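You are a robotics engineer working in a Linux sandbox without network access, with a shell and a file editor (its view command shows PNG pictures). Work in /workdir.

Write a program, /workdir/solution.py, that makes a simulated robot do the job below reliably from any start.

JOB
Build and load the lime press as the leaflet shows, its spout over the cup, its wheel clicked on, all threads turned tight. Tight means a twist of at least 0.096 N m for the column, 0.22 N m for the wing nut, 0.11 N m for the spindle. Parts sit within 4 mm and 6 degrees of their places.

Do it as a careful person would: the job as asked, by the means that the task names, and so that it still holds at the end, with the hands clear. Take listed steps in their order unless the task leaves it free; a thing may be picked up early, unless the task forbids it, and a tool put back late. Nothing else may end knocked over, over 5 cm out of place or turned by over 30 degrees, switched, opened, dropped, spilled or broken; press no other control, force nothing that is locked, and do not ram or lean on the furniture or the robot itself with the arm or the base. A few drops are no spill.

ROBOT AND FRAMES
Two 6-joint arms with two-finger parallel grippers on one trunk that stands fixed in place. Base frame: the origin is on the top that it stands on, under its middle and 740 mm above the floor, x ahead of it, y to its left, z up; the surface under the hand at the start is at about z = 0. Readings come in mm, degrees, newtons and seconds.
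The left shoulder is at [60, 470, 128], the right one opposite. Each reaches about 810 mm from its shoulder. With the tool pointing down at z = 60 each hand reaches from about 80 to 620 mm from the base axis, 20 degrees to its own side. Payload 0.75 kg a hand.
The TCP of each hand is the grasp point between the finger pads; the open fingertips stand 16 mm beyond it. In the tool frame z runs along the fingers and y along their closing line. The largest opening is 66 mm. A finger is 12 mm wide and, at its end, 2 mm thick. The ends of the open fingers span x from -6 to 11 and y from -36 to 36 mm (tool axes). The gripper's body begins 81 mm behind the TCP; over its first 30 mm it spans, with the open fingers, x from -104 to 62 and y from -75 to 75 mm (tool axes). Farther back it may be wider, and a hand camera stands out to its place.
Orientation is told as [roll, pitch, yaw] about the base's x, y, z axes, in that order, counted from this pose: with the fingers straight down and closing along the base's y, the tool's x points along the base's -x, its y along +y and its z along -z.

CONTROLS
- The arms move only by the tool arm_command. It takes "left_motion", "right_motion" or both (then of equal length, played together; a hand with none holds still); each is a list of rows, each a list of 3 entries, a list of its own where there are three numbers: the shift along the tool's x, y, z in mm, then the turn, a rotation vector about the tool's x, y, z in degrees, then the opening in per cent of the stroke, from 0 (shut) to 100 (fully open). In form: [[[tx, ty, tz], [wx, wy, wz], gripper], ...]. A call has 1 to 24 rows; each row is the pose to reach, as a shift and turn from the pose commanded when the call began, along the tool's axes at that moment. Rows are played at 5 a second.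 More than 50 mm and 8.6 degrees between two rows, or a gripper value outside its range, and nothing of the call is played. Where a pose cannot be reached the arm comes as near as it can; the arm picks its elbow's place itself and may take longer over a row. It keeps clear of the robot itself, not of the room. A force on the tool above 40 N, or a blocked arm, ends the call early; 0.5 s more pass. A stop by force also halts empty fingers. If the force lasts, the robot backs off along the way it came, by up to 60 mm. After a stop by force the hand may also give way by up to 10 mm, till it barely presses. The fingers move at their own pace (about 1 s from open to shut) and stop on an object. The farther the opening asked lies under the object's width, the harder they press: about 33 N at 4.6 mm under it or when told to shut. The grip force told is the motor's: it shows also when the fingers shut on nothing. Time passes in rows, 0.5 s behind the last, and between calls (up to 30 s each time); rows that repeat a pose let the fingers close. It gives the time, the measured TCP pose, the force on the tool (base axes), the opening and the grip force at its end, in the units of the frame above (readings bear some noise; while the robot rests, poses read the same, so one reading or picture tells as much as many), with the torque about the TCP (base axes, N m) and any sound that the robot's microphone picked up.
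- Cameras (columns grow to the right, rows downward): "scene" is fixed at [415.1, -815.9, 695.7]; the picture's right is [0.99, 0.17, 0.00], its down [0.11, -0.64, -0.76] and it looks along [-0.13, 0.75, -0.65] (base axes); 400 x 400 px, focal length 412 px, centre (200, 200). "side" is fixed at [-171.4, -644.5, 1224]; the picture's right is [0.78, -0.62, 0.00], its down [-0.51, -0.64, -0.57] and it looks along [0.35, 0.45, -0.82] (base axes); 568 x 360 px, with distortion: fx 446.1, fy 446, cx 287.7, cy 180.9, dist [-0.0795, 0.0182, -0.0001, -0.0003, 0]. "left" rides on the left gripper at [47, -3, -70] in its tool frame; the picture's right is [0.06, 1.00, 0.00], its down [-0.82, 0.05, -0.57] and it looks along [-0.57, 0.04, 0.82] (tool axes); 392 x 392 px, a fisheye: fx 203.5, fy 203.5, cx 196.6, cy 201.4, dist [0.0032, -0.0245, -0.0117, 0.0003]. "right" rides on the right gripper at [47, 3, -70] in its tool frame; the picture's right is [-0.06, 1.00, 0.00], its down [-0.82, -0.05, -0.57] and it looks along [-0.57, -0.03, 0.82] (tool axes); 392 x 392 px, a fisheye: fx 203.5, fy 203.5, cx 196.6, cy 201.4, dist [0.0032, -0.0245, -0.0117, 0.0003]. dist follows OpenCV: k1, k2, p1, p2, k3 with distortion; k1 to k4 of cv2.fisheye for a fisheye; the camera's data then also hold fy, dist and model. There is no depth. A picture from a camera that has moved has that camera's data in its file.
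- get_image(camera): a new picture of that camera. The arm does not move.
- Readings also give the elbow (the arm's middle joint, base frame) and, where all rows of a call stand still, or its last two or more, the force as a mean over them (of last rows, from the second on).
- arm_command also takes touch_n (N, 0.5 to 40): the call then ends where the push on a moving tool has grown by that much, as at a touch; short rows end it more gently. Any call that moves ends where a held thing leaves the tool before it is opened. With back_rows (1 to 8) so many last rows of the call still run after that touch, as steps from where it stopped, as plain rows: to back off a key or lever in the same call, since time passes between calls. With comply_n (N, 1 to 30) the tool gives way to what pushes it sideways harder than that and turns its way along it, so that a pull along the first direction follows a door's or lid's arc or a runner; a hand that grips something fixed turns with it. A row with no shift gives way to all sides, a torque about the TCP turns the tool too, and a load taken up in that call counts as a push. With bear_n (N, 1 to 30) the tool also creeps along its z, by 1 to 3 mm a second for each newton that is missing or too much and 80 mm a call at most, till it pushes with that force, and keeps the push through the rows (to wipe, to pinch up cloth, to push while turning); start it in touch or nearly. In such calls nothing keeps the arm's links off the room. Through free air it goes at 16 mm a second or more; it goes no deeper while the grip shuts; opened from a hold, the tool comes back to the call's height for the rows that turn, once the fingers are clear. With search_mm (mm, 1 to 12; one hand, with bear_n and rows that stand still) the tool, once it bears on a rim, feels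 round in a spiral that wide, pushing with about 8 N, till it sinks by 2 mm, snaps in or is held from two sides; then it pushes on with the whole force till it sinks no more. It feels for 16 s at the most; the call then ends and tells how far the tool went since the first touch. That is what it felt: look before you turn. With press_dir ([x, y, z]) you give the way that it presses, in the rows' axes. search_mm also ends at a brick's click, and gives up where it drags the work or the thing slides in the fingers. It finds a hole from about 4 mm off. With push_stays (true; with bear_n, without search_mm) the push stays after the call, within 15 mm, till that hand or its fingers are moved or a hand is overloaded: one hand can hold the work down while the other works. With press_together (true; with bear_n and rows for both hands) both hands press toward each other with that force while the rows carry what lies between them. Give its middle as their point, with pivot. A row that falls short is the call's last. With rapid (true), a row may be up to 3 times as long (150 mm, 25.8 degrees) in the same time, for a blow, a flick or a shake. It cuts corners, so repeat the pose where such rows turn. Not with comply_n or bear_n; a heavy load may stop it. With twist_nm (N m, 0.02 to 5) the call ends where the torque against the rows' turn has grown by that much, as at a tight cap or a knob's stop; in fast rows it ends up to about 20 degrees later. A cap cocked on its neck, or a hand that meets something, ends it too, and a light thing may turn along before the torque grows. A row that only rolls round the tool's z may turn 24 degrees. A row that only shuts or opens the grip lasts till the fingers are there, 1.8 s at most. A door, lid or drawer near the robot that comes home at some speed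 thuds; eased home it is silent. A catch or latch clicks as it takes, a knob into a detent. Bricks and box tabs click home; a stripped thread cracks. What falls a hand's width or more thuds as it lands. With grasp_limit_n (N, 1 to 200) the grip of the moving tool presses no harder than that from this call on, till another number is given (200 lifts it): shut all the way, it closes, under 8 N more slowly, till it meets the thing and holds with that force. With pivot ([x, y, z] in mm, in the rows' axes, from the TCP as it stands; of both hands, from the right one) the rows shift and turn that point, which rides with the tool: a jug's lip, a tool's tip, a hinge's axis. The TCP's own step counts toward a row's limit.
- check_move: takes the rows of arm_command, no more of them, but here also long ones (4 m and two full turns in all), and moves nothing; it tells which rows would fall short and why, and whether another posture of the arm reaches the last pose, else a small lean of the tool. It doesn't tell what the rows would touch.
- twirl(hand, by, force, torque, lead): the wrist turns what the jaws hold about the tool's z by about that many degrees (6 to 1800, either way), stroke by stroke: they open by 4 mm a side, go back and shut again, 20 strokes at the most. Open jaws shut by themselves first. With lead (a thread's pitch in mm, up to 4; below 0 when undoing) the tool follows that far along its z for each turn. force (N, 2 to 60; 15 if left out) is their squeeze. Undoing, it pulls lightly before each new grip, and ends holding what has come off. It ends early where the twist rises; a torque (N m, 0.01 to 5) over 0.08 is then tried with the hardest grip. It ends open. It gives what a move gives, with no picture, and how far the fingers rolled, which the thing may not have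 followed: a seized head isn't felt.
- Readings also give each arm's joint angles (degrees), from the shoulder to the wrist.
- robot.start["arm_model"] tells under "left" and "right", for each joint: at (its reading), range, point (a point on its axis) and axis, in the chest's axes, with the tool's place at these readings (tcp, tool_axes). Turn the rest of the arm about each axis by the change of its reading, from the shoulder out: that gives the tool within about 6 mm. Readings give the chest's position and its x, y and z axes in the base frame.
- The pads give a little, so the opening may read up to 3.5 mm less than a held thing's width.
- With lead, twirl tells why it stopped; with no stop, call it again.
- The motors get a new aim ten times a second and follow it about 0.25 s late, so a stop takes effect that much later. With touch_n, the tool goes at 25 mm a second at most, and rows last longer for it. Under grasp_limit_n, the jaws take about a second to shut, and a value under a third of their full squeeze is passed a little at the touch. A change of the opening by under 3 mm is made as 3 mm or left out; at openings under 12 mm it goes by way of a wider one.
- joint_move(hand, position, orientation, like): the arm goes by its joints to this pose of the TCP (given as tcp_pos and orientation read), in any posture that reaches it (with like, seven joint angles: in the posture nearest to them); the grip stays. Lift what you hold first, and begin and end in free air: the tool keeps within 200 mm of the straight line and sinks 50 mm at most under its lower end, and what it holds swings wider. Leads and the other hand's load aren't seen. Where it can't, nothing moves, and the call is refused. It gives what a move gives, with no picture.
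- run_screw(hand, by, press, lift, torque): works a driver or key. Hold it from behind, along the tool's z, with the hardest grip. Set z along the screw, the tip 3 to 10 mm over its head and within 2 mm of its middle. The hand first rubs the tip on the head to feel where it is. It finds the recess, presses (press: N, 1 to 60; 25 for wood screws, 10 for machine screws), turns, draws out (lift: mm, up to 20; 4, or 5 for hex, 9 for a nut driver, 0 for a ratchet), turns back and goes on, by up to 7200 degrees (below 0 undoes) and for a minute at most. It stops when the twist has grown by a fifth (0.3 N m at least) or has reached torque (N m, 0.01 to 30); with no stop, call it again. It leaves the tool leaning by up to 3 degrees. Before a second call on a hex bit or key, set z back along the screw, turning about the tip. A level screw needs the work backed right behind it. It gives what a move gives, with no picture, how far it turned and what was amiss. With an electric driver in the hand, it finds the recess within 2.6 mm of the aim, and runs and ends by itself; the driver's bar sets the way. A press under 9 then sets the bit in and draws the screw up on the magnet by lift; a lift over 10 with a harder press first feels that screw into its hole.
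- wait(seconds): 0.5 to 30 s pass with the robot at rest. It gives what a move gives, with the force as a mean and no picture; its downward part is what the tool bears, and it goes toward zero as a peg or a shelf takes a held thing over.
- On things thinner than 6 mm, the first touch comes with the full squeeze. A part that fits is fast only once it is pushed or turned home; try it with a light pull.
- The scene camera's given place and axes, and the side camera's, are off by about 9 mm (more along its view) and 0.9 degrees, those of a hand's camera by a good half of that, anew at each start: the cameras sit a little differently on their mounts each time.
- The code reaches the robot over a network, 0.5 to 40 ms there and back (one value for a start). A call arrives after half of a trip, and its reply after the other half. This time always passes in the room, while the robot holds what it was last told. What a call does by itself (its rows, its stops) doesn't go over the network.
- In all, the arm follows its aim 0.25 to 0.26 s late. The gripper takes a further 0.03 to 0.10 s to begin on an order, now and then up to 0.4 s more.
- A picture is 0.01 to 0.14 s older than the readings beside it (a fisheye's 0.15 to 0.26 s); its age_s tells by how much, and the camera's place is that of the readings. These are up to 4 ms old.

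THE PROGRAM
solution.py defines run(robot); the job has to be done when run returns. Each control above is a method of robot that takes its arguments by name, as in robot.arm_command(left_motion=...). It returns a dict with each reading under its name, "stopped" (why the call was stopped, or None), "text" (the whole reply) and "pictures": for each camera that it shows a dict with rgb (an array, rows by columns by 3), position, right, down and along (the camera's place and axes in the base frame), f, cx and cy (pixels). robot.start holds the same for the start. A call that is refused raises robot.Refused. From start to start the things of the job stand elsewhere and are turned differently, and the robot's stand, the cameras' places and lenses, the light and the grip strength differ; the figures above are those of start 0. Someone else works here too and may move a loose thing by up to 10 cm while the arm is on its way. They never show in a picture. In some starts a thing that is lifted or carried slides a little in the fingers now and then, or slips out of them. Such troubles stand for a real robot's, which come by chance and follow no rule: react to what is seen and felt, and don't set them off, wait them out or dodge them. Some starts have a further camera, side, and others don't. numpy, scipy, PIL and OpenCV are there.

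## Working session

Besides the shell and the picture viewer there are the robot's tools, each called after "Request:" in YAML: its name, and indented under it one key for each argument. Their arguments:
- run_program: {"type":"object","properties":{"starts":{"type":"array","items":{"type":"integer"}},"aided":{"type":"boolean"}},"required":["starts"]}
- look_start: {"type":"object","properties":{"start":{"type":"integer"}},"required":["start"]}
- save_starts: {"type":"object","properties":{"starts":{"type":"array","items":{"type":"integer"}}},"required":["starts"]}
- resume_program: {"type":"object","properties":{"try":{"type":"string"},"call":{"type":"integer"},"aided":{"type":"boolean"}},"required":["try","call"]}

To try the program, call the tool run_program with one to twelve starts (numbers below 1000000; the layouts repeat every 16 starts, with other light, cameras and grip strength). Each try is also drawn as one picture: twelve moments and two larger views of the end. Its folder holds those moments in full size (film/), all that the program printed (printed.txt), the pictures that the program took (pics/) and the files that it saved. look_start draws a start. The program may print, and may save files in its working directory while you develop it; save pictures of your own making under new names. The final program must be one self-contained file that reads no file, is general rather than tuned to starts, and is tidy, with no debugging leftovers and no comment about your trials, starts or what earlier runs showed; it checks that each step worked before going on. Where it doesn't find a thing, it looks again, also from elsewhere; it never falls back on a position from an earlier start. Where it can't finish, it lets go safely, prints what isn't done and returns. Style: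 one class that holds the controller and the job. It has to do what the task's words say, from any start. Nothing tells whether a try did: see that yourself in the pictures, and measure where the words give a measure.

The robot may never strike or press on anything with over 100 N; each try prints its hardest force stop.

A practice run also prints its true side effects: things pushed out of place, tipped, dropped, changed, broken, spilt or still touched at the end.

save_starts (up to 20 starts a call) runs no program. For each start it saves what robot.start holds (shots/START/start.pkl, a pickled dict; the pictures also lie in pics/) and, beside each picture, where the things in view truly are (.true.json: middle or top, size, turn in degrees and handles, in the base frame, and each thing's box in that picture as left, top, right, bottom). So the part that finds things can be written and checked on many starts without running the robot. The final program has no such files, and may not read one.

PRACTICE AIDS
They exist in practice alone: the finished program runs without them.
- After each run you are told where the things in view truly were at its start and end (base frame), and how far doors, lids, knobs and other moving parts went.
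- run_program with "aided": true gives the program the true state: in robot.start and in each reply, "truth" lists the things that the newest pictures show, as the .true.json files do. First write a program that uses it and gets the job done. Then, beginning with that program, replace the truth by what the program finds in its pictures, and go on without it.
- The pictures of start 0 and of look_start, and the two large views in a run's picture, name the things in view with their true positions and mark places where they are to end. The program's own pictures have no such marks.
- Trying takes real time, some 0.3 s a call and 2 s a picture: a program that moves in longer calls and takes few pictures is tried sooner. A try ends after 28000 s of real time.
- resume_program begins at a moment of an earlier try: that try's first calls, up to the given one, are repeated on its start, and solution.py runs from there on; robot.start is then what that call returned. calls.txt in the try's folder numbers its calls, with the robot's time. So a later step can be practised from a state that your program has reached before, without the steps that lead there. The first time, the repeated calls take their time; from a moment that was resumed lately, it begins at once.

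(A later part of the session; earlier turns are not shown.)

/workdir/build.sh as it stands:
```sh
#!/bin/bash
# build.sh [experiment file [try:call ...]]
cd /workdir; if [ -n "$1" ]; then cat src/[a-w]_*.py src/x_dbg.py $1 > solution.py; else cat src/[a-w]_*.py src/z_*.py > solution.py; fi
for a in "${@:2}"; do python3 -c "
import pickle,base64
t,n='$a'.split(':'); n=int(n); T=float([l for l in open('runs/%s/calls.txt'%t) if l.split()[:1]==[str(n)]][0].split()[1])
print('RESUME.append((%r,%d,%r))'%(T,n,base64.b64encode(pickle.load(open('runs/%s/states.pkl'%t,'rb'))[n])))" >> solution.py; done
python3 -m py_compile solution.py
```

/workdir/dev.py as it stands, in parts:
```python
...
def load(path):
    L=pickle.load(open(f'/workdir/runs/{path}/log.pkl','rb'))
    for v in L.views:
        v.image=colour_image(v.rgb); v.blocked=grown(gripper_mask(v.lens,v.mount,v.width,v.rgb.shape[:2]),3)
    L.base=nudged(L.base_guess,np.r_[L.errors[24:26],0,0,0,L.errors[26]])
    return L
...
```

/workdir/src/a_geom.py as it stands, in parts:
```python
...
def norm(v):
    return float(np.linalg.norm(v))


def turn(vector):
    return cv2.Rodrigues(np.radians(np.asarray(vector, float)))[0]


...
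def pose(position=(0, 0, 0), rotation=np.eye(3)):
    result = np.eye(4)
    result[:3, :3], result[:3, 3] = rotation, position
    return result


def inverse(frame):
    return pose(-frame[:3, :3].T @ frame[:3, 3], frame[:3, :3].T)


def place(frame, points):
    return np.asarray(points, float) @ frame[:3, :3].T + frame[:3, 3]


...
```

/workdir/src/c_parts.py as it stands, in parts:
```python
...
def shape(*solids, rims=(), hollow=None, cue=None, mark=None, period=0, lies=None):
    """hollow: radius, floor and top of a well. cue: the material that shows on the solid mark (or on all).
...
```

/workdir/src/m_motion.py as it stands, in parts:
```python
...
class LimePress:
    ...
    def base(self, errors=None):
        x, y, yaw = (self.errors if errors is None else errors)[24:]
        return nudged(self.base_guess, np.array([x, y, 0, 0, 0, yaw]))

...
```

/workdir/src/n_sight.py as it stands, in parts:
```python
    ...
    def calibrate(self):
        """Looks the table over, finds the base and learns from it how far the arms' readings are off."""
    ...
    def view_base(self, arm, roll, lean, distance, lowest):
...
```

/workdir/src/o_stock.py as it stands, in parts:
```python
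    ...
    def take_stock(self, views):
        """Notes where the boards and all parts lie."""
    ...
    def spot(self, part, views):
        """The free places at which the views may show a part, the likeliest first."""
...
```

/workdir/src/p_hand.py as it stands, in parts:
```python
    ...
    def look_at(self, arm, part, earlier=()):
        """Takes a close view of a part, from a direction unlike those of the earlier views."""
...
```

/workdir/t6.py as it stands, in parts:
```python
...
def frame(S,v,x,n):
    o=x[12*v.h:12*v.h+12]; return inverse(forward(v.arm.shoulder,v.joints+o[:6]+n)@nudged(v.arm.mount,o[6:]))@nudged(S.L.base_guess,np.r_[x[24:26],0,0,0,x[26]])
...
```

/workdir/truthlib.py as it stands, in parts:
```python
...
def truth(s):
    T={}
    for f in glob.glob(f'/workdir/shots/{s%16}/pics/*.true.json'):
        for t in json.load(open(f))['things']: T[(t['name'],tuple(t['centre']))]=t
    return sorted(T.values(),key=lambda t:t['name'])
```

```bash
cd /workdir; cat src/p_hand.py src/q_set.py
```

```text
    # ------------------------------------------------------------ taking and carrying

    def room_at(self, arm, goal, obstacles, carried):
        """The room round the hand at a pose, or less than none where the arm cannot take that pose."""
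        if reach_to_spare(arm.shoulder, goal) < 2:
            return -1.0
        return self.clearance(arm, joints_for(arm.shoulder, goal), obstacles, carried)

    def look_at(self, arm, part, earlier=()):
        """Takes a close view of a part, from a direction unlike those of the earlier views."""
        target = place(part.frame, part.shape.middle)
        marks = place(part.frame, surface_points(part.shape.solids)[::3])
        azimuth, now = heading(target - arm.shoulder), self.joints(arm)
        obstacles, others, fingers = self.obstacles(), self.obstacles([part]), self.carried_points(arm)
        options = []
        for roll, lean, distance in itertools.product(range(-90, 91, 15), (-15, 0, 15, 30, 45), (0, 35, 80, 150)):
            goal = self.viewpoint(target, azimuth + roll, lean, 135 + part.shape.height / 2 + distance)
            eye = place(goal, arm.mount[:3, 3])
            alike = sum(max(0.0, 50 - angle(eye - target, view.camera[:3, 3] - target)) for view in earlier)
            effort = 0.1 * np.abs(joints_for(arm.shoulder, goal) - now).max()
            options.append((0.3 * distance + 0.3 * abs(lean - 15) + 0.05 * abs(roll) + alike + effort, eye, goal))
        ranked = []
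        for cost, eye, goal in sorted(options, key=lambda option: option[0]):
            if len(ranked) > 2 and cost > ranked[2][0]:
                break
            if self.room_at(arm, goal, obstacles, fingers) > 18:
                ranked.append((cost + 100 * (1 - clear_sight(marks, eye, others).mean()), goal))
                ranked.sort(key=lambda option: option[0])
        for _, goal in ranked[:3]:
            if self.travel(arm, goal):
                return self.look(arm)
        raise Trouble(f"the {arm.name} hand gets no view of the {part.kind}")

    def locate(self, part, arm=None):
        """Measures a loose part in two close views; where it is not there, looks for it nearby, then all over."""
        places = [] if part.frame is None else [part.frame]
        for shift in (0, -10, 10, None):
            part.misses = []
            while places and len(part.misses) < 4:
                part.frame = places.pop(0)
                arm = arm or self.nearest_arm(part)
                views = [self.look_at(arm, part)]
                views.append(self.look_at(arm, part, views))
                if self.measure(part, views):
                    part.misses = []
                    return views
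                part.misses.append(place(part.frame, part.shape.middle))
                arm = None
                for part.frame in self.spot(part, views)[:2]:
                    if self.measure(part, views):
                        places.insert(0, part.frame)
                        break
            part.frame, part.misses = None, []
            if shift is not None:
                places = self.spot(part, self.look_round(shift))
        raise Trouble(f"the {part.kind} is not to be found")

    def nearest_arm(self, part):
        return min(self.arms.values(), key=lambda arm: norm(arm.shoulder - part.frame[:3, 3]))

    def measure(self, part, views):
        """Takes the pose of a part from close views, if they show it near where it is thought to be."""
        result = rest_near(part.shape, part.frame, views, self.obstacles([part]))
        colour = colour_match(part.shape, result.frame, views)
        DEBUG and print("  measure", part.kind, place(result.frame, part.shape.middle), result.frame[:3, 2].round(2).tolist(), "support %.2f colour %.2f" % (result.support, colour))
        twins = [other.frame for other in self.parts if other.kind == part.kind and other is not part and other.frame is not None]
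        if result.support < 0.35 or any(norm(place(twin - result.frame, part.shape.middle)) < 9 for twin in twins):
            return False
        part.frame = result.frame
        return True

    def strain(self, arm, tool, opening, obstacles, floors=()):
        """What speaks against a pose of the hand: little room, little reach or a twisted wrist."""
        spare = reach_to_spare(arm.shoulder, tool)
        if spare < 2:
            return np.inf
        q = joints_for(arm.shoulder, tool)
        fingers = distance_to(obstacles, place(tool, finger_points(opening)))
        hand = self.clearance(arm, q, obstacles + list(floors), np.zeros((0, 3))) if fingers > 0.8 else 0
        if hand < 5:
            return np.inf
        return (3 * max(0.0, 6 - fingers) + max(0.0, 20 - hand) + 0.5 * max(0.0, 20 - spare) + 0.04 * abs(q[5])
                + 0.06 * abs(q[3]))

    def floors(self):
        """The table and the flat tops of the boards, and apart from them all that stands on the boards."""
        flat = [(np.eye(4), [TABLE])] + [(board.frame, board.shape.solids[:1]) for board in self.boards.values()]
        return flat, [(board.frame, board.shape.solids[1:]) for board in self.boards.values()]

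    def off_floor(self, tool, grip, floors):
        """The tool pose drawn back just so far that the fingertips clear the floor, or None if that is too far."""
        tips = np.vstack([finger_points(width) for width in (grip.opening, grip.width)])
        for back in (0, 0.8, 1.6, 2.4):
            drawn = tool @ pose(-Z * back)
            if distance_to(floors, place(drawn, tips)) > 0.6:
                return drawn, back
        return None, np.inf

    def plan(self, part, goals, lift, arms=None):
        """The best hand and grip to take a part from where it lies to one of the goals."""
        floors, fixtures = self.floors()
        obstacles = self.obstacles([part, *self.boards.values()]) + fixtures
        plans = []
        for arm in arms or self.arms.values():
            ends = {}
            for grip in GRIPS[part.kind]:
                tool = part.frame @ grip.tool
                if tool[2, 2] > -0.55 or abs(tool[2, 1]) > 0.42 or reach_to_spare(arm.shoulder, tool) < 2:
                    continue
                tool, back = self.off_floor(tool, grip, floors)
                if tool is None or min(reach_to_spare(arm.shoulder, each) for each in self.way_out(tool, grip)) < 0:
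                    continue
                key = (grip.lean, grip.width) if len(goals) > 2 else id(grip)
                if key not in ends:
                    ends[key] = min(self.end_strain(arm, goal @ grip.tool, grip, lift, obstacles) for goal in goals)
                cost = ends[key] + 4 * back + 0.25 * abs(grip.lean) + 40 * abs(tool[2, 1]) * (abs(grip.lean) > 47)
                if cost < np.inf:
                    cost += self.strain(arm, tool, grip.opening, obstacles, floors)
                    plans.append(Data(arm=arm, grip=grip, hold=inverse(tool) @ part.frame, cost=cost))
        return sorted((plan for plan in plans if plan.cost < np.inf), key=lambda plan: plan.cost)

    def way_out(self, tool, grip):
        """The poses in front of a grip and above it."""
        return tool @ pose(-Z * (22 + PAD[2] - place(inverse(grip.tool), grip.point)[2])), moved(tool, Z * 14)

    def end_strain(self, arm, tool, grip, lift, obstacles):
        if min(reach_to_spare(arm.shoulder, each) for each in (moved(tool, Z * lift), tool @ pose(-Z * 20))) < 1:
            return np.inf
        return self.strain(arm, moved(tool, Z * 2), grip.width + 4, obstacles)

    def settle(self, arm, goal, tolerance=0.8, pace=4.0):
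        """Brings the tool to a pose and corrects what the joints' friction leaves over."""
        for _ in range(4):
            self.slide(arm, goal, pace)
            error = difference(self.tool(arm), goal)
            if norm(error[:2]) < tolerance and abs(error[2]) < 1.8 * tolerance:
                break

    def pick(self, part, goals, lift):
        """Takes up a part in such a way that it can be set down at one of the goals."""
        views = self.locate(part)
        plans = self.plan(part, goals, lift)
        if not plans:
            raise Trouble(f"no hand can take the {part.kind} to its place")
        plan = plans[0]
        DEBUG and print("  plan", part.kind, plan.arm.name, "lean", plan.grip.lean, "w", plan.grip.width, "cost %.0f" % plan.cost, len(plans))
        arm = plan.arm
        if arm is not views[0].arm:
            views = self.locate(part, arm)
        self.travel(arm, self.way_out(part.frame @ inverse(plan.hold), plan.grip)[0])
        views.append(self.look(arm))
        result = fit_part(part.shape, part.frame, views, (2, 2, 2, 1, 1, 2), (4, 2.5, 2), hiding=self.obstacles([part]))
        last = fit_part(part.shape, result.frame, views[-1:], (1, 1, 1, 0.5, 0.5, 1), (2.5, 2), hiding=self.obstacles([part]))
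        DEBUG and print("  last look %.2f %.2f" % (result.support, last.support), difference(result.frame, part.frame), difference(last.frame, result.frame))
        if last.support < 0.25:
            raise Trouble(f"the {part.kind} has been moved")
        part.frame = last.frame
        goal = part.frame @ inverse(plan.hold)
        arm.opening = plan.grip.opening
        self.slide(arm, goal @ pose(-Z * (norm(self.tool(arm)[:3, 3] - goal[:3, 3]) - 16)), 8)
        self.slide(arm, goal @ pose(-Z * 5), 8)
        self.settle(arm, goal, 1.0)
        before = self.tool(arm)
        self.grip(arm, 0, grasp_limit_n=plan.grip.squeeze)
        DEBUG and print("  grasp", difference(before, goal), "w", self.width(arm), "f", self.reply[arm.name + "_grip_force"], self.reply[arm.name + "_ft_force"])
        if not -4 < self.width(arm) - plan.grip.width < 3:
            self.let_go(arm, plan.grip.opening)
            raise Trouble(f"the {part.kind} is not in the fingers")
        offset = difference(inverse(before) @ part.frame, plan.hold)
        arm.load, arm.grip, part.seat, part.source = part, plan.grip, None, part.frame
        arm.hold = swung(plan.hold, place(plan.hold, plan.grip.point), Y * offset[4])
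        arm.hold = moved(arm.hold, (place(inverse(before) @ part.frame, plan.grip.point) - place(arm.hold, plan.grip.point)) * [1, 0, 1])
        tool, points, obstacles = self.tool(arm), self.carried_points(arm), self.obstacles([part])
        rise = next((rise for rise in range(14, 80, 6) if distance_to(obstacles, place(tool, points) + Z * rise) > 4), 14)
        self.slide(arm, moved(tool, Z * rise), 10)
        return arm

    def let_go(self, arm, opening, back=25):
        """Opens the fingers and draws them back."""
        if arm.load:
            arm.load.frame = self.tool(arm) @ arm.hold
        arm.load = arm.hold = None
        self.grip(arm, opening, grasp_limit_n=200)
        self.slide(arm, self.tool(arm) @ pose(-Z * back), 12)

    def check_hold(self, arm, view):
        """Sees that the load is still in the fingers, and how it lies there."""
        part, tool = arm.load, self.tool(arm)
        if self.width(arm) < arm.grip.width - 4.5:
            part.frame = arm.load = arm.hold = None
            raise Trouble(f"the {part.kind} has slipped out of the fingers")
        axes = np.kron(np.eye(2), tool[:3, :3])
        lever = np.eye(6)
        lever[:3, 3:] = np.cross(np.eye(3), arm.hold[:3, :3] @ (part.shape.middle - arm.grip.point)).T * np.pi / 180
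        doubt = axes @ lever @ np.diag([1.5, 0.5, 2, 0.7, 2, 0.7]) ** 2 @ lever.T @ axes.T
        doubt[5, 5] += 2.5 ** 2 * (part.shape.period == 360)
        result = fit_part(part.shape, tool @ arm.hold, [view], doubt, (8, 5, 3, 2))
        DEBUG and print("  hold %.2f" % result.support, result.count, difference(inverse(tool) @ result.frame, arm.hold))
        if result.support > 0.4:
            arm.hold = inverse(tool) @ result.frame
        return result.support

    # ------------------------------------------------------------ setting parts in their places

    def in_view(self, without):
        """The parts as they may hide others from a camera, those in the hands included."""
        for arm in self.arms.values():
            if arm.load:
                arm.load.frame = self.tool(arm) @ arm.hold
        return [(part.frame, part.shape.solids) for part in self.parts if part.frame is not None and part is not without]

    def sight_base(self, view):
        """Takes up where the base stands now; the hands may have nudged it."""
        self.doubt[24:, 24:] += np.diag([0.8, 0.8, 0.3]) ** 2
        before = self.base()
        seen = self.learn_from_base(view, (8, 5, 3, 2.5), self.in_view(None))
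        view.arm.local = view.local
        DEBUG and (not seen or norm(difference(self.base(), before)) > 0.7) and print("  base", seen, difference(self.base(), before)[[0, 1, 5]])
        return seen

    def sight_part(self, part, views, doubt=1.5):
        """Takes up where a part that is in the press stands now."""
        result = fit_part(part.shape, part.frame, views, (doubt, doubt, 0.3, 0.1, 0.1, 1), (5, 3, 2), hiding=self.in_view(part))
        DEBUG and print("  sight", part.kind, "%.2f" % result.support, result.count, difference(result.frame, part.frame)[[0, 1, 2, 5]])
        if result.support > 0.35 and result.count > 15:
            part.frame, part.seat = result.frame, inverse(self.base()) @ result.frame
        return result.support

    def goal(self, site):
        return (site.on.frame if site.on else self.base()) @ site.at

    def turns_of(self, part):
        period = 15 if part.kind == "nut" else part.shape.period or 15
        return [pose(rotation=turn(Z * yaw)) for yaw in range(0, 360, period)]

    def height(self, arm, goal):
        """How far the load is above a goal."""
        return place(self.tool(arm) @ arm.hold, arm.grip.point * [1, 1, 0])[2] - goal[2, 3]

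    def hold_at(self, arm, goal, height, shift=np.zeros(3)):
        return moved(goal, shift + Z * height) @ inverse(arm.hold)

    def hover(self, arm, site):
        """Brings the load over its site and takes a look at both; gives its goal, turned as the hand likes it."""
        part, obstacles, lift = arm.load, self.obstacles([arm.load]), site.entry + 12
        spin = min(self.turns_of(part), key=lambda spin: self.end_strain(
            arm, moved(self.goal(site), Z * site.release) @ spin @ inverse(arm.hold), arm.grip, lift - site.release, obstacles))
        self.travel(arm, self.hold_at(arm, self.goal(site) @ spin, lift), pace=36)
        view = self.look(arm)
        self.sight_base(view)
        self.check_hold(arm, view)
        if site.on:
            self.sight_part(site.on, [view])
        return self.goal(site) @ spin

    def press_to(self, arm, goal, height, shift=np.zeros(3)):
        """Lowers the load towards a height; gives the height that it gets to."""
        start = self.height(arm, goal)
        heights = list(np.linspace(start, height, int(abs(start - height) / 3) + 2)[1:]) + [height]
        self.run_joints(arm, [joints_for(arm.shoulder, self.hold_at(arm, goal, h, shift)) for h in heights], contact=True)
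        return self.height(arm, goal)

    def feed(self, arm, goal, entry, step):
        """Pokes the load at its seat, in widening rings, until it sinks past the entry; gives the shift that fits."""
        rings = [ring * step * turn(Z * (at + 30 * ring)) @ X for ring in (1, 2) for at in range(0, 360, 60 // ring)]
        for shift in [np.zeros(3)] + rings:
            self.slide(arm, self.hold_at(arm, goal, entry + 7, shift), 5)
            self.settle(arm, self.hold_at(arm, goal, entry + 3, shift), max(0.6, step / 2.5))
            error = (self.tool(arm) @ arm.hold)[:3, 3] - goal[:3, 3]
            reached = self.press_to(arm, goal, max(entry - 6, -2.5), shift)
            if entry - 3 < reached < entry + 2 and self.reply[arm.name + "_ft_force"][2] < 6:
                reached = self.press_to(arm, goal, max(entry - 9, -4.5), shift)
            DEBUG and print("  poke", shift[:2], "at", error, "reached %.1f of entry %.1f" % (reached, entry), self.reply[arm.name + "_ft_force"])
            if reached < entry - 3:
                return shift
            if self.width(arm) < arm.grip.width - 4.5:
                break
        self.slide(arm, self.hold_at(arm, goal, entry + 12), 5)
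        raise Trouble(f"the {arm.load.kind} does not go into its place")

    def fetch(self, part, site):
        """The arm that holds the part, ready for its site; takes it up if none does."""
        for arm in self.arms.values():
            if arm.load is part:
                return arm
        goal = moved(self.goal(site), Z * site.release)
        return self.pick(part, [goal @ spin for spin in self.turns_of(part)], site.entry + 12 - site.release)

    def set_in(self, part, site):
        """Fetches a part and lowers it onto its seat; gives the arm, which still holds it."""
        arm = self.fetch(part, site)
        goal = self.hover(arm, site)
        if site.release > max(0, site.entry - 3):
            self.settle(arm, self.hold_at(arm, goal, site.entry + 3))
            self.settle(arm, self.hold_at(arm, goal, site.release))
        else:
            shift = self.feed(arm, goal, site.entry, site.step)
            if self.height(arm, goal) > site.release + 1:
                self.press_to(arm, goal, site.release - 2, shift)
        DEBUG and print("  down to %.1f" % self.height(arm, goal), self.reply[arm.name + "_ft_force"])
        part.goal = goal
        return arm

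    def leave(self, arm, gap=9):
        """Lets go of the load at its seat."""
        part = arm.load
        self.let_go(arm, min(arm.grip.opening, arm.grip.width + gap))
        part.frame, part.seat = part.goal, inverse(self.base()) @ part.goal

    def two_views(self, arm, part):
        views = [self.look(arm)]
        self.sight_base(views[0])
        views.append(self.look_at(arm, part, views))
        self.sight_base(views[1])
        return [self.aligned(view) for view in views]

    def inspect(self, part, views, slack=3.8):
        """Checks that a part rests on its seat; it counts as loose again if it is seen to lie otherwise."""
        form, hiding = part.shape, self.in_view(part)
        seated = refit(form, [part.frame], views, (slack + 1, slack + 1, 1), 0.4, hiding)
        if form.period == 360:
            seated = aim_spout(form, seated.frame, views, hiding)
        loose = refit(form, [part.frame], views, (7.5, 7.5, 12), 4, hiding)
        found = loose if 0.85 * loose.support > seated.support else seated
        error = difference(found.frame, part.frame)
        DEBUG and print("  inspect", part.kind, "%.2f %.2f" % (seated.support, loose.support), error, (inverse(self.base()) @ found.frame)[:3, 3])
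        askew = norm(error[3:5]) > 5 or (form.period == 360 and abs(error[5]) > 4)
        if found.support < 0.25 or norm(error[:2]) > slack or abs(error[2]) > 3.5 or askew:
            part.frame, part.seat = found.frame, None
            raise Trouble(f"the {part.kind} does not sit in its place")
        part.frame = nudged(part.frame, error * [1, 1, 0, 0, 0, 1])
        part.seat = inverse(self.base()) @ part.frame

    def stack(self, part, site):
        arm = self.set_in(part, site)
        self.leave(arm, 4.5 if part.kind == "lime" else 9)
        self.grip(arm, OPEN)
        self.inspect(part, self.two_views(arm, part), 6.5 if part.kind == "lime" else 3.8)
```

```bash
cd /workdir; cat src/r_turn.py src/x_dbg.py; echo ------; cat ex_full.py; echo -----; cat ex.py; echo ----; cat off.py show.py dev.py
```

```text
    # ------------------------------------------------------------ turning threads

    def over(self, arm, point, depth, roll):
        """The most upright tool pose that has a point between the pads, with the wrist at this roll."""
        azimuth = heading(point - arm.shoulder)
        for lean in np.arange(0, 40, 0.5):
            axes = tool_axes(azimuth, lean)
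            tool = pose(point - axes[:, 2] * (PAD[2] - depth), axes)
            if norm(tool[:3, 3] - HAND_LENGTH * tool[:3, 2] - arm.shoulder) < 599:
                break
        return tool @ pose(rotation=turn(Z * roll))

    def twist(self, arm):
        """The torque that the wrist exerts clockwise."""
        return -float(self.read_pose(arm.name)[:3, 2] @ self.reply[arm.name + "_moment"])

    def roll(self, arm, by, pace=23.0, **options):
        """Rolls the wrist; gives how far it has gone."""
        start = self.read_joints(arm)[5]
        steps = np.linspace(0, by, int(abs(by) / pace) + 2)[1:]
        self.send(arm, [pose(rotation=turn(Z * step)) for step in steps], **options)
        return self.read_joints(arm)[5] - start

    def come_over(self, arm, part, thread, roll):
        """Lowers the open fingers round a threaded part; gives the pose for turning it."""
        def at(rise):
            return self.over(arm, place(part.frame, Z * (thread.height + rise)), thread.depth, roll)

        clear = part.shape.height - thread.height + thread.depth + 10
        self.grip(arm, thread.opening, grasp_limit_n=thread.squeeze)
        self.travel(arm, at(clear), pace=36)
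        self.sight_base(self.look(arm))
        self.slide(arm, at(clear / 2), 8)
        self.settle(arm, at(0))

    def wind(self, part, thread):
        """Turns a part down its thread, stroke by stroke, and tightens it."""
        point = place(part.frame, Z * thread.height)
        arm = min(self.arms.values(), key=lambda arm: norm(arm.shoulder - point))
        start = -90.0
        if part.kind == "nut":
            start = np.clip(wrap(heading(point - arm.shoulder) - heading(part.frame[:3, 0]) + 90, 180) - 90, -160, -20)
        self.come_over(arm, part, thread, start)
        DEBUG and print("  wind", part.kind, arm.name, "lean %.1f" % angle(self.tool(arm)[:3, 2], -Z), "start %.0f" % start, self.read_joints(arm))
        total = 0.0
        for stroke in range(thread.strokes):
            before = self.tool(arm)
            self.grip(arm, 0, grasp_limit_n=thread.squeeze)
            width, pulled = self.width(arm), difference(self.tool(arm), before)
            gone = self.roll(arm, 180, twist_nm=thread.notice)
            total += gone
            DEBUG and print("  stroke %d w %.1f pull" % (stroke, width), pulled[:3], "gone %.0f total %.0f M %.2f w %.1f" % (gone, total, self.twist(arm), self.width(arm)), difference(self.tool(arm), before)[:3], self.reply[arm.name + "_ft_force"], min(rel(part.kind), key=lambda x: norm(x[0] - part.seat[:3, 3])))
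            if self.reply["stopped"] and self.tighten(arm, thread):
                break
            self.grip(arm, thread.opening)
            self.roll(arm, start - self.read_joints(arm)[5])
            if stroke % 2:
                self.sight_base(self.look(arm))
            part.seat = moved(part.seat, -Z * min(thread.pitch * gone / 360, part.seat[2, 3] - thread.lowest))
            part.frame = self.base() @ part.seat
            goal = self.over(arm, place(part.frame, Z * thread.height), thread.depth, start)
            error = difference(self.tool(arm), goal)
            if norm(error[:2]) > 1.0 or abs(error[2]) > 2.0:
                self.settle(arm, goal)
        self.grip(arm, thread.opening, grasp_limit_n=200)
        self.slide(arm, self.over(arm, place(part.frame, Z * (part.shape.height + thread.depth + 10)), thread.depth, self.read_joints(arm)[5]), 12)
        return arm

    def tighten(self, arm, thread):
        """Turns on in small steps with the full squeeze; tells whether the thread holds the wanted torque."""
        self.grip(arm, 0, grasp_limit_n=200)
        start, log, held = self.read_joints(arm)[5], [], 0
        for step in range(thread.steps):
            self.roll(arm, 5)
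            log.append("%.1f:%.2f" % (5 * (step + 1) - self.read_joints(arm)[5] + start, self.twist(arm)))
            held = held + 1 if self.twist(arm) > thread.torque else 0
            if held >= thread.hold or self.read_joints(arm)[5] > 160:
                break
        DEBUG and print("  tighten", " ".join(log), "w", self.width(arm))
        return held >= thread.hold


import pickle,time,traceback,base64,zlib,sys
np.set_printoptions(precision=1,suppress=True,linewidth=200)
T0=time.time(); LOG=[]; TRUTH={}; STATES={}; RESUME=[]
class Spy:
    def __init__(s,robot):
        s.r=robot; s.start=robot.start; s.n=0; s.note(robot.start); s.last=robot.start
    def note(s,r):
        if r.get('truth'):
            T=r['truth']; T=T['things'] if isinstance(T,dict) else T
            for n in {t['name'] for t in T}:
                new=[t for t in T if t['name']==n]
                if len(new)>=len(TRUTH.get(n,[])): TRUTH[n]=new
                else: TRUTH[n]=new+sorted(TRUTH[n],key=lambda o:-min(norm(np.subtract(o['centre'],t['centre'])) for t in new))[:len(TRUTH[n])-len(new)]
    def __getattr__(s,k):
        f=getattr(s.r,k)
        def g(**a):
            r=f(**a); s.n+=1; s.note(r); s.last=r
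            if r.get('stopped') or 'out of reach' in r.get('text','') or any(w in r.get('text','').lower() for w in('sound','click','thud','crack','heard')): print('  [%d %.0fs]'%(s.n,r.get('time',0)),' / '.join(l.replace('; the commanded pose is now the measured one','') for l in r['text'].split('\n') if l and not l.startswith(('left_','right_','chest','time')) and 'joints allow' not in l)[:200])
            return r
        return g
_look=LimePress.look
def look(c,arm,tag=None):
    v=_look(c,arm); v.tag=tag or sys._getframe(1).f_code.co_name; v.n=c.robot.n; v.t=c.reply['time']; v.truth=c.robot.last.get('truth'); v.hold=None if arm.hold is None else arm.hold.copy(); v.load=arm.load and arm.load.kind
    v.errors=c.errors.copy(); v.parts=[(p.kind,None if p.frame is None else p.frame.copy()) for p in c.parts]; LOG.append(v); return v
LimePress.look=look
def slim(v):
    d=dict(vars(v)); d['arm']=Data(**{k:x for k,x in vars(v.arm).items() if k not in('load',)})
    for k in ('image','blocked','cues'): d.pop(k,0)
    return Data(**d)
def mark(c,name=''):
    d={k:x for k,x in vars(c).items() if k not in('robot','reply')}
    STATES[c.robot.n]=zlib.compress(pickle.dumps(d)); print('== mark',c.robot.n,'t=%.0f wall=%.0f'%(c.reply['time'],time.time()-T0),name)
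def save(c):
    pickle.dump(Data(views=[slim(v) for v in LOG],errors=c.errors,doubt=c.doubt,base_guess=c.base_guess,parts=[(p.kind,p.frame) for p in c.parts]),open('log.pkl','wb'))
    pickle.dump(STATES,open('states.pkl','wb'))
def say(c): print(' / '.join(l for l in c.reply['text'].split('\n') if l and not l.startswith(('left_','right_','chest','time'))))
def tr(name): return [(t['centre'],t['yaw'],t['tilt']) for n in TRUTH if name in n for t in TRUTH[n]]
def run(robot):
    if RESUME and robot.start.get('time',1)>0:
        if 'right_tcp_pos' not in robot.start: robot.start=robot.wait(seconds=0.5)
        STATE=min(RESUME,key=lambda r:abs(r[0]-robot.start['time']))[1:]
        c=LimePress.__new__(LimePress); c.robot=Spy(robot); c.robot.n=STATE[0]; c.reply=robot.start; vars(c).update(pickle.loads(zlib.decompress(base64.b64decode(STATE[1]))))
        for p in c.parts: p.shape=SHAPES.get(p.kind,p.shape)
        if 'right_tcp_pos' not in c.reply: c.reply=robot.wait(seconds=0.5)
    else: c=LimePress(Spy(robot))
    try: experiment(c)
    except Exception: traceback.print_exc(file=sys.stdout)
    finally: save(c)
------
def rel(name):
    b=TRUTH['red press base'][0]; R=turn(Z*(b['yaw']+90)).T
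    return [((R@(np.array(t['centre'])-[*b['centre'][:2],0])).round(1).tolist(),t['yaw'],t['tilt']) for n in TRUTH if name in n for t in TRUTH[n]]
def P(c,kind,i=0): return [p for p in c.parts if p.kind==kind][i]
def att(c,f,*a):
    for k in range(3):
        try: f(*a); break
        except Trouble as e: print('TROUBLE',e)
    else: raise Trouble('gave up')
    a[0].done=1; print('TRUE',a[0].kind,rel(a[0].kind)); mark(c,a[0].kind)
def thread(c,p,s):
    if p.seat is None:
        arm=c.set_in(p,s); c.leave(arm); p.frame=moved(p.frame,Z*s.release); p.seat=moved(p.seat,Z*s.release); c.sight_base(c.look(arm)); print('TRUE',rel(p.kind)); mark(c,'set')
    arm=c.wind(p,THREADS[p.kind]); c.sight_base(c.look(arm))
def experiment(c):
    if not c.parts:
        views=c.calibrate(); c.take_stock(views)
        for arm in c.arms.values():
            for roll,lean,d in ((0,25,170),(50,5,170),(-50,5,170)): c.view_base(arm,roll,lean,d,120)
        mark(c)
    cup,pan,disc,basket,plunger,bar=(P(c,k) for k in('cup','pan','disc','basket','plunger','crossbar'))
    S=[(c.stack,cup,site(None,[RING_AT,0,PLATE_TOP],7.3)),(c.stack,pan,site(None,[PRESS_AT,0,52],8,1.6,yaw=180)),(c.stack,disc,site(pan,[0,0,11.2],8,1.3)),(c.stack,basket,site(disc,[0,0,0],8))]
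    S+=[(c.stack,P(c,'lime',i),site(basket,[0,0,8+12*i],54-12*i,release=54-12*i)) for i in(0,1)]+[(c.stack,plunger,site(basket,[0,0,32],30))]
    S+=[(lambda p,s:thread(c,p,s),P(c,'column',i),site(None,[PRESS_AT,y,18],16,2,release=5)) for i,y in enumerate((70,-70))]
    S+=[(c.stack,bar,site(None,[PRESS_AT,0,158],27,1.0,yaw=90))]
    S+=[(c.stack,P(c,'washer',i),site(bar,[x,0,12],15,1.3,release=3.5)) for i,x in enumerate((70,-70))]
    S+=[(lambda p,s:thread(c,p,s),P(c,'nut',i),site(bar,[x,0,15],12,1.5,release=5)) for i,x in enumerate((70,-70))]
    S+=[(lambda p,s:thread(c,p,s),P(c,'spindle'),site(bar,[0,0,3],15,1.5,release=7))]
    for f,p,s in S:
        if not getattr(p,'done',0): att(c,f,p,s)
-----
def rel(name):
    b=TRUTH['red press base'][0]; R=turn(Z*(b['yaw']+90)).T
    return [((R@(np.array(t['centre'])-[*b['centre'][:2],0])).round(1).tolist(),t['yaw'],t['tilt']) for n in TRUTH if name in n for t in TRUTH[n]]
def P(c,kind,i=0): return [p for p in c.parts if p.kind==kind][i]
def att(c,f,*a):
    for k in range(3):
        try: f(*a); break
        except Trouble as e: print('TROUBLE',e)
    else: raise Trouble('gave up')
    a[0].done=1; print('TRUE',a[0].kind,rel(a[0].kind)); mark(c,a[0].kind)
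def experiment(c):
    views=c.calibrate(); c.take_stock(views); mark(c)
    bar=P(c,'crossbar'); p=P(c,'spindle'); c.locate(bar); s=site(bar,[0,0,3],15,1.5,release=7)
    arm=c.fetch(p,s); goal=c.hover(arm,s); mark(c,'hover')
    def T(): 
        v=c.look(arm); print('h %.1f'%c.height(arm,goal),'sp',tr('spindle'),'bar',tr('crossbar'),c.reply[arm.name+'_ft_force']); return v
    c.slide(arm,c.hold_at(arm,goal,22),5); c.settle(arm,c.hold_at(arm,goal,19)); v=T(); c.check_hold(arm,v); c.sight_part(bar,[v]); goal[:3,3]=c.goal(s)[:3,3]
    c.settle(arm,c.hold_at(arm,goal,18)); T()
    c.press_to(arm,goal,10); T(); c.press_to(arm,goal,6); T(); mark(c,'pressed')
    c.grip(arm,33); T(); c.let_go(arm,40); print(tr('spindle')); c.look(arm);  print(tr('spindle')); mark(c,'released')
    p.frame=moved(goal,Z*12.5); p.seat=inverse(c.base())@p.frame; th=THREADS['spindle']; th.strokes=6; th.lowest=0
    c.wind(p,th); c.look(arm); print(tr('spindle'),tr('crossbar')); mark(c)
----
from dev import *
for f in sorted(glob.glob('/workdir/src/[m-w]_*.py'))[:1]: exec(compile(''.join(open(g).read() for g in sorted(glob.glob('/workdir/src/[m-w]_*.py'))),'cls','exec'))
KIND={'slice':'lime'}
def kind_of(t): k=t['name'].split()[-1]; return KIND.get(k,k)
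def ctl(L,n=14):
    c=LimePress.__new__(LimePress); c.arms={v.arm.name:v.arm for v in L.views}; c.errors=L.errors; c.doubt=L.doubt; c.base_guess=L.base_guess; c.boards={}; c.parts=[]
    for h in HANDS:
        V=[v for v in L.views if v.arm.name==h]; w=white_of(V[:4])
        for v in V: v.cues=cue_images(v.rgb,w)
    return c
from dev import *
def overlay(L,v,kinds=None,half=100,k=2,centre=None,frames=()):
    base=nudged(L.base_guess,np.r_[v.errors[24:26],0,0,0,v.errors[26]]); eye=v.camera[:3,3]
    tool=v.camera@inverse(v.mount); A=[];B=[]
    for kind,f in list(v.parts)+list(frames):
        if f is not None and kind!=v.load and (kinds is None or kind in kinds): A.append(project(v,place(f,outline(SHAPES[kind],place(inverse(f),eye),0.02)[:,0])))
    if v.load: f=tool@v.hold; B.append(project(v,place(f,outline(SHAPES[v.load],place(inverse(f),eye),0.02)[:,0])))
    C=project(v,place(base,base_edges(place(inverse(base),eye))[::2,0]))
    pts=[np.vstack(A or [[[-99,-99]]]),np.vstack(B or [[[-99,-99]]]),C]
    return draw(v.rgb,pts,np.array(centre or (196,170)),half,k)
if __name__=='__main__':
    L=load(sys.argv[1]); a=[x for x in sys.argv[2:] if '=' not in x]; o=dict(x.split('=') for x in sys.argv[2:] if '=' in x)
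    if not a: print(' | '.join('%d %s %s %s n%d'%(i,v.arm.name[0],v.tag,v.load or '',v.n) for i,v in enumerate(L.views) if v.tag not in('survey','view_base'))); sys.exit()
    half=int(o.get('half',100)); k=int(o.get('k',2))
    ims=[overlay(L,L.views[int(i)],o['kinds'].split(',') if 'kinds' in o else None,half,k,eval(o.get('c','None'))) for i in a]
    n=int(o.get('cols',3)); ims+=[0*ims[0]]*(-len(ims)%n if len(ims)>n else 0)
    cv2.imwrite('v/s.png',np.vstack([np.hstack(ims[i:i+n]) for i in range(0,len(ims),n)]))
import pickle,glob,sys,time
for f in sorted(glob.glob('/workdir/src/[a-l]_*.py')): exec(compile(open(f).read(),f,'exec'))
from vis import sheet
np.set_printoptions(precision=2,suppress=True,linewidth=200)
SH={'left':np.array([60.,470,128]),'right':np.array([60.,-470,128])}
def rd(d,h):
    r,p,y=d[h+'_orientation']; return pose(d[h+'_tcp_pos'],turn(Z*y)@turn(Y*p)@turn(X*r)@DOWN)
def lens_of(p): return Data(f=p['f'],centre=np.array([p['cx'],p['cy']]),dist=p['dist'])
def cam_of(p):
    u,_,v=np.linalg.svd(np.array([p['right'],p['down'],p['along']]).T); return pose(p['position'],u@v)
def hand_of(p,d): return min(HANDS,key=lambda h:norm(p['position']-np.array(d[h+'_tcp_pos'])))
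def draw(rgb,pts,c=None,half=60,k=4,gamma=.8):
    c=np.round(np.median(pts[0],0) if c is None else c).astype(int); c=np.clip(c,half,392-half)
    a=(255*(rgb[c[1]-half:c[1]+half,c[0]-half:c[0]+half,::-1]/255.)**gamma).astype(np.uint8); a=cv2.resize(a,None,fx=k,fy=k,interpolation=cv2.INTER_CUBIC)
    for P,col in zip(pts,[(0,255,0),(255,0,255),(255,255,0),(0,0,255)]):
        for u in (P-c+half+.5)*k:
            if np.all(np.isfinite(u)) and np.abs(u).max()<1e4: cv2.circle(a,(int(u[0]*8-4),int(u[1]*8-4)),7,col,-1,cv2.LINE_AA,3)
    return a
from truthlib import truth
def load(path):
    L=pickle.load(open(f'/workdir/runs/{path}/log.pkl','rb'))
    for v in L.views:
        v.image=colour_image(v.rgb); v.blocked=grown(gripper_mask(v.lens,v.mount,v.width,v.rgb.shape[:2]),3)
    L.base=nudged(L.base_guess,np.r_[L.errors[24:26],0,0,0,L.errors[26]])
    return L
def up(v,g=.8): return np.ascontiguousarray((255*(v.rgb[::-1,::-1,::-1]/255.)**g).astype(np.uint8))
```

```bash
cd /workdir; ls runs | tail -20; ls runs/023_start5 runs/023_start5/pics | head -30; python3 show.py 023_start5; python3 show.py 023_start9; cat runs/023_start5/printed.txt | tail -30; cat truthlib.py; python3 - <<'E'
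import json
d=json.load(open('shots/5/pics/000_scene.true.json')) if __import__('os').path.exists('shots/5/pics/000_scene.true.json') else None
print(d)
E
```

```text
010_start0
011_start0
011_start3
012_start0
013_start0
014_start0
015_start0
016_start0
017_start0
018_start0
019_start0
020_start0
020_start3
020_start5
021_start14
021_start4
021_start5
022_start5
023_start5
023_start9
runs/023_start5:
calls.txt
film
film.png
log.pkl
pics
printed.txt
solution.py
states.pkl

runs/023_start5/pics:
000_left.json
000_left.png
000_right.json
000_right.png
000_scene.json
000_scene.png
000_side.json
000_side.png
003_left.json
003_left.png
007_left.json
007_left.png
010_left.json
010_left.png
014_left.json
014_left.png
018_right.json
018_right.png
022_right.json
14 r look_at  n48 | 15 r look_at  n51 | 16 r look_at  n54 | 17 r look_at  n57 | 18 r pick  n60
14 r look_at  n48 | 15 r look_at  n51 | 16 r look_at  n54 | 17 r look_at  n57
== mark 45 t=49 wall=71 
  measure crossbar [ 403.7 -234.5   32.3] [-0.0, 0.0, 1.0] support 0.65 colour 0.90
  measure spindle [ 402.8 -414.1    4. ] [-0.7, -0.69, 0.2] support 0.39 colour 0.42
  plan spindle right lean -64 w 28 cost 36 8
  last look 0.26 0.11 [ 0.2  0.5 -0.6 -0.1  0.1 -0. ] [-0.2  0.3  0.1  0.  -0.  -0.4]
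Traceback (most recent call last):
  File "solution.py", line 1607, in run
    try: experiment(c)
         ~~~~~~~~~~^^^
  File "solution.py", line 1623, in experiment
    arm=c.fetch(p,s); goal=c.hover(arm,s); mark(c,'hover')
  File "solution.py", line 1427, in fetch
    return self.pick(part, [goal @ spin for spin in self.turns_of(part)], site.entry + 12 - site.release)
           ~~~~~~~~~^^^^^^^^^^^^^^^^^^^^^^^^^^^^^^^^^^^^^^^^^^^^^^^^^^^^^^^^^^^^^^^^^^^^^^^^^^^^^^^^^^^^^
  File "solution.py", line 1296, in pick
    raise Trouble(f"the {part.kind} has been moved")
<run_path>.Trouble: the spindle has been moved
import json,glob
def truth(s):
    T={}
    for f in glob.glob(f'/workdir/shots/{s%16}/pics/*.true.json'):
        for t in json.load(open(f))['things']: T[(t['name'],tuple(t['centre']))]=t
    return sorted(T.values(),key=lambda t:t['name'])
{'time_s': 0.0, 'things': [{'name': 'red press base', 'centre': [355.0, 20.0, 30.0], 'size': [200.0, 155.0, 60.0], 'yaw': -90.0, 'tilt': 0, 'foot_top_z': [0.0, 60.0], 'box': [193, 162, 268, 229]}, {'name': 'blue juice cup', 'centre': [219.0, 339.0, 18.0], 'size': [44.0, 44.0, 36.0], 'yaw': 103.0, 'tilt': 0, 'foot_top_z': [0.0, 36.0], 'box': [218, 107, 231, 123]}, {'name': 'juice pan', 'centre': [483.0, 345.0, 24.0], 'size': [84.0, 102.0, 27.0], 'yaw': 178.0, 'tilt': 0, 'foot_top_z': [10.0, 37.0], 'box': [288, 119, 316, 142]}, {'name': 'black drain disc', 'centre': [357.0, 340.0, 14.0], 'size': [51.0, 51.0, 8.0], 'yaw': -94.0, 'tilt': 0, 'foot_top_z': [10.0, 18.0], 'box': [256, 119, 271, 131]}, {'name': 'steel basket', 'centre': [481.0, 173.0, 41.0], 'size': [59.0, 59.0, 62.0], 'yaw': 82.0, 'tilt': 0, 'foot_top_z': [10.0, 72.0], 'box': [278, 147, 302, 176]}, {'name': 'lime slice', 'centre': [270.0, 463.0, 6.0], 'size': [46.0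, 46.0, 12.0], 'yaw': 81.0, 'tilt': 0, 'foot_top_z': [0.0, 12.0], 'box': [243, 96, 256, 106]}, {'name': 'lime slice', 'centre': [277.0, 195.0, 16.0], 'size': [46.0, 46.0, 12.0], 'yaw': 126.0, 'tilt': 0, 'foot_top_z': [10.0, 22.0], 'box': [219, 140, 233, 152]}, {'name': 'wooden plunger', 'centre': [365.0, 207.0, 38.0], 'size': [51.0, 51.0, 56.0], 'yaw': -94.0, 'tilt': 0, 'foot_top_z': [10.0, 66.0], 'box': [247, 137, 263, 157]}, {'name': 'red crossbar', 'centre': [401.0, -235.0, 31.0], 'size': [176.0, 30.0, 18.0], 'yaw': -90.0, 'tilt': 0, 'foot_top_z': [22.0, 40.0], 'box': [194, 238, 233, 306]}, {'name': 'washer', 'centre': [336.0, -147.0, 22.0], 'size': [22.0, 22.0, 3.0], 'yaw': -90.0, 'tilt': 0, 'foot_top_z': [20.0, 23.0], 'box': [199, 231, 207, 238]}, {'name': 'washer', 'centre': [276.0, -147.0, 22.0], 'size': [22.0, 22.0, 3.0], 'yaw': -90.0, 'tilt': 0, 'foot_top_z': [20.0, 23.0], 'box': [177, 224, 186, 231]}, {'name': 'column', 'centre': [471.0, -150.0, 94.0], 'size': [19.0, 19.0, 167.0], 'yaw': -90.0, 'tilt': 0, 'foot_top_z': [10.0, 177.0], 'box': [253, 212, 263, 258]}, {'name': 'wing nut', 'centre': [440.0, -308.0, 18.0], 'size': [39.0, 16.0, 21.0], 'yaw': -87.0, 'tilt': 91, 'foot_top_z': [10.0, 26.0], 'box': [213, 296, 225, 313]}, {'name': 'column', 'centre': [471.0, -210.0, 94.0], 'size': [19.0, 19.0, 167.0], 'yaw': -90.0, 'tilt': 0, 'foot_top_z': [10.0, 177.0], 'box': [242, 233, 255, 278]}, {'name': 'wing nut', 'centre': [276.0, -215.0, 20.0], 'size': [39.0, 16.0, 21.0], 'yaw': -90.0, 'tilt': 0, 'foot_top_z': [10.0, 31.0], 'box': [166, 241, 174, 255]}, {'name': 'spindle', 'centre': [402.0, -416.0, 12.0], 'size': [28.0, 28.0, 78.0], 'yaw': 124.0, 'tilt': 81, 'foot_top_z': [-14.0, 38.0], 'box': [167, 337, 203, 356]}]}
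```

View /workdir/start0/pics/000_side.png

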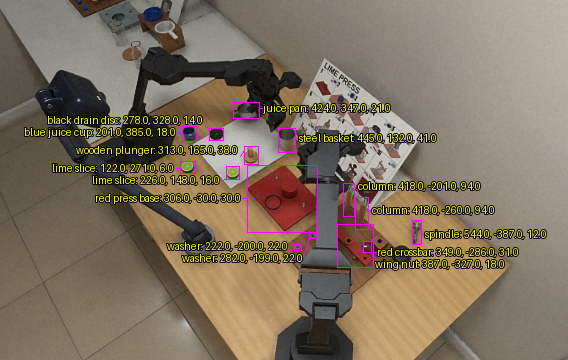

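```bash
cd /workdir; python3 - <<'E'
from truthlib import truth
for s in range(16):
    T=truth(s); b=[t for t in T if 'base' in t['name']][0]['centre']
    print(s,b[:2],[(t['name'][-7:],t['centre'],t['yaw'],t['tilt']) for t in T if 'spindle' in t['name'] or 'nut' in t['name']])
E
python3 show.py 023_start5 16 17 18 kinds=spindle half=70 k=3
```

```text
0 [306.0, -30.0] [('spindle', [544.0, -387.0, 12.0], -58.0, 81), ('ing nut', [387.0, -327.0, 18.0], 55.0, 90), ('ing nut', [192.0, -387.0, 18.0], -53.0, 90)]
1 [356.0, -30.0] [('spindle', [457.0, -131.0, 12.0], 102.0, 81), ('ing nut', [515.0, -272.0, 9.0], 1.0, 90), ('ing nut', [232.0, -394.0, 11.0], 102.0, 73)]
2 [306.0, -30.0] [('spindle', [453.0, -307.0, 15.0], 51.0, 94), ('ing nut', [282.0, -267.0, 20.0], -94.0, 0), ('ing nut', [203.0, -371.0, 18.0], -89.0, 90)]
3 [356.0, 20.0] [('spindle', [492.0, -356.0, 19.0], -125.0, 69), ('ing nut', [336.0, -215.0, 20.0], -90.0, 0), ('ing nut', [276.0, -215.0, 20.0], -90.0, 0)]
4 [355.0, 70.0] [('spindle', [543.0, -168.0, 12.0], 80.0, 81), ('ing nut', [424.0, -58.0, 9.0], 23.0, 85), ('ing nut', [200.0, -265.0, 8.0], -157.0, 90)]
5 [355.0, 20.0] [('spindle', [402.0, -416.0, 12.0], 124.0, 81), ('ing nut', [440.0, -308.0, 18.0], -87.0, 91), ('ing nut', [276.0, -215.0, 20.0], -90.0, 0)]
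6 [356.0, 20.0] [('spindle', [484.0, -98.0, 12.0], 56.0, 81), ('ing nut', [448.0, -353.0, 18.0], 77.0, 90), ('ing nut', [276.0, -215.0, 20.0], -90.0, 0)]
7 [356.0, -80.0] [('spindle', [519.0, -378.0, 19.0], -21.0, 69), ('ing nut', [333.0, -345.0, 20.0], -86.0, 0), ('ing nut', [272.0, -453.0, 18.0], 3.0, 90)]
8 [356.0, 20.0] [('spindle', [411.0, -376.0, 19.0], -30.0, 69), ('ing nut', [346.0, -225.0, 20.0], -94.0, 0), ('ing nut', [286.0, -221.0, 20.0], -94.0, 0)]
9 [306.0, -30.0] [('spindle', [423.0, -313.0, 22.0], 98.0, 81), ('ing nut', [283.0, -285.0, 20.0], -90.0, 0), ('ing nut', [168.0, -410.0, 10.0], 86.0, 0)]
10 [356.0, -80.0] [('spindle', [420.0, -462.0, 19.0], -31.0, 69), ('ing nut', [336.0, -315.0, 20.0], -90.0, 0), ('ing nut', [214.0, -450.0, 8.0], 88.0, 90)]
11 [356.0, 20.0] [('spindle', [517.0, -293.0, 15.0], -104.0, 93), ('ing nut', [393.0, -368.0, 18.0], -5.0, 90), ('ing nut', [230.0, -301.0, 8.0], -20.0, 96)]
12 [306.0, -30.0] [('spindle', [460.0, -383.0, 16.0], 72.0, 93), ('ing nut', [325.0, -418.0, 8.0], -62.0, 95), ('ing nut', [173.0, -399.0, 8.0], -157.0, 96)]
13 [356.0, 20.0] [('spindle', [421.0, -89.0, 12.0], 89.0, 82), ('ing nut', [336.0, -215.0, 20.0], -90.0, 0), ('ing nut', [198.0, -313.0, 8.0], 52.0, 90)]
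14 [356.0, -80.0] [('spindle', [475.0, -357.0, 22.0], 7.0, 80), ('ing nut', [335.0, -325.0, 20.0], -86.0, 0), ('ing nut', [275.0, -329.0, 20.0], -86.0, 0)]
15 [356.0, 20.0] [('spindle', [471.0, -265.0, 22.0], -29.0, 81), ('ing nut', [456.0, -370.0, 9.0], 154.0, 85), ('ing nut', [276.0, -221.0, 20.0], -91.0, 0)]
```

View /workdir/v/s.png

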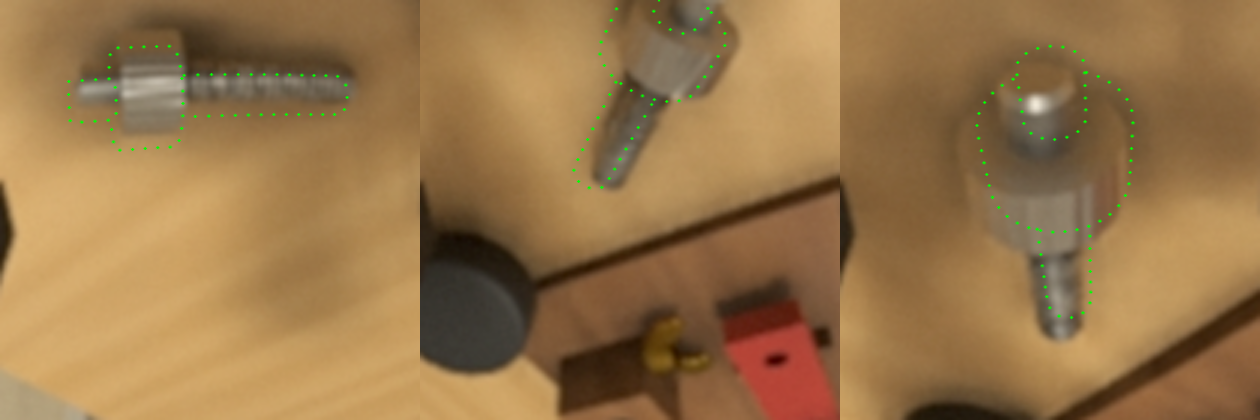

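```bash
cd /workdir
cat > ex.py <<'E'
def P(c,kind,i=0): return [p for p in c.parts if p.kind==kind][i]
def experiment(c):
    views=c.calibrate(); c.take_stock(views)
    for arm in [c.arms['right']]:
        for roll,lean,d in ((0,25,170),(50,5,170),(-50,5,170)): c.view_base(arm,roll,lean,d,120)
    arm=c.arms['right']; p=P(c,'spindle')
    b=TRUTH['red press base'][0]; tb=pose([*b['centre'][:2],0],turn(Z*(b['yaw']+90))); t=TRUTH['spindle'][0]
    mid=place(c.base()@inverse(tb),t['centre'])
    cands=[f for f in c.spot(p,views)[:3] if norm(place(f,p.shape.middle)-mid)>30][:2]
    print('spot err',[round(norm(place(f,p.shape.middle)-mid)) for f in c.spot(p,views)[:4]])
    def two(p,tag):
        try:
            V=[c.look_at(arm,p)]; V.append(c.look_at(arm,p,V)); V.append(c.look_at(arm,p,V))
            for v in V: v.tag=tag; v.guess=p.frame.copy()
        except Trouble as e: print(e)
    near=[f for f in c.spot(p,views) if norm(place(f,p.shape.middle)-mid)<30]
    p.frame=near[0] if near else pose(mid-turn(Y*90)@p.shape.middle,turn(Y*90)); keep=p.frame
    two(p,'spindle')
    for i,f in enumerate(cands): p.frame=f; two(p,'false%d'%i)
    p.frame=keep
    for i in (0,1): two(P(c,'nut',i),'nut%d'%i)
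    if P(c,'wheel').frame[1,3]<c.base()[1,3]: two(P(c,'wheel'),'wheel')
    else: arm=c.arms['left']; two(P(c,'wheel'),'wheel')
    pickle.dump({k:b.frame for k,b in c.boards.items()},open('boards.pkl','wb'))
E
./build.sh ex.py
```

```text
(no output)
```

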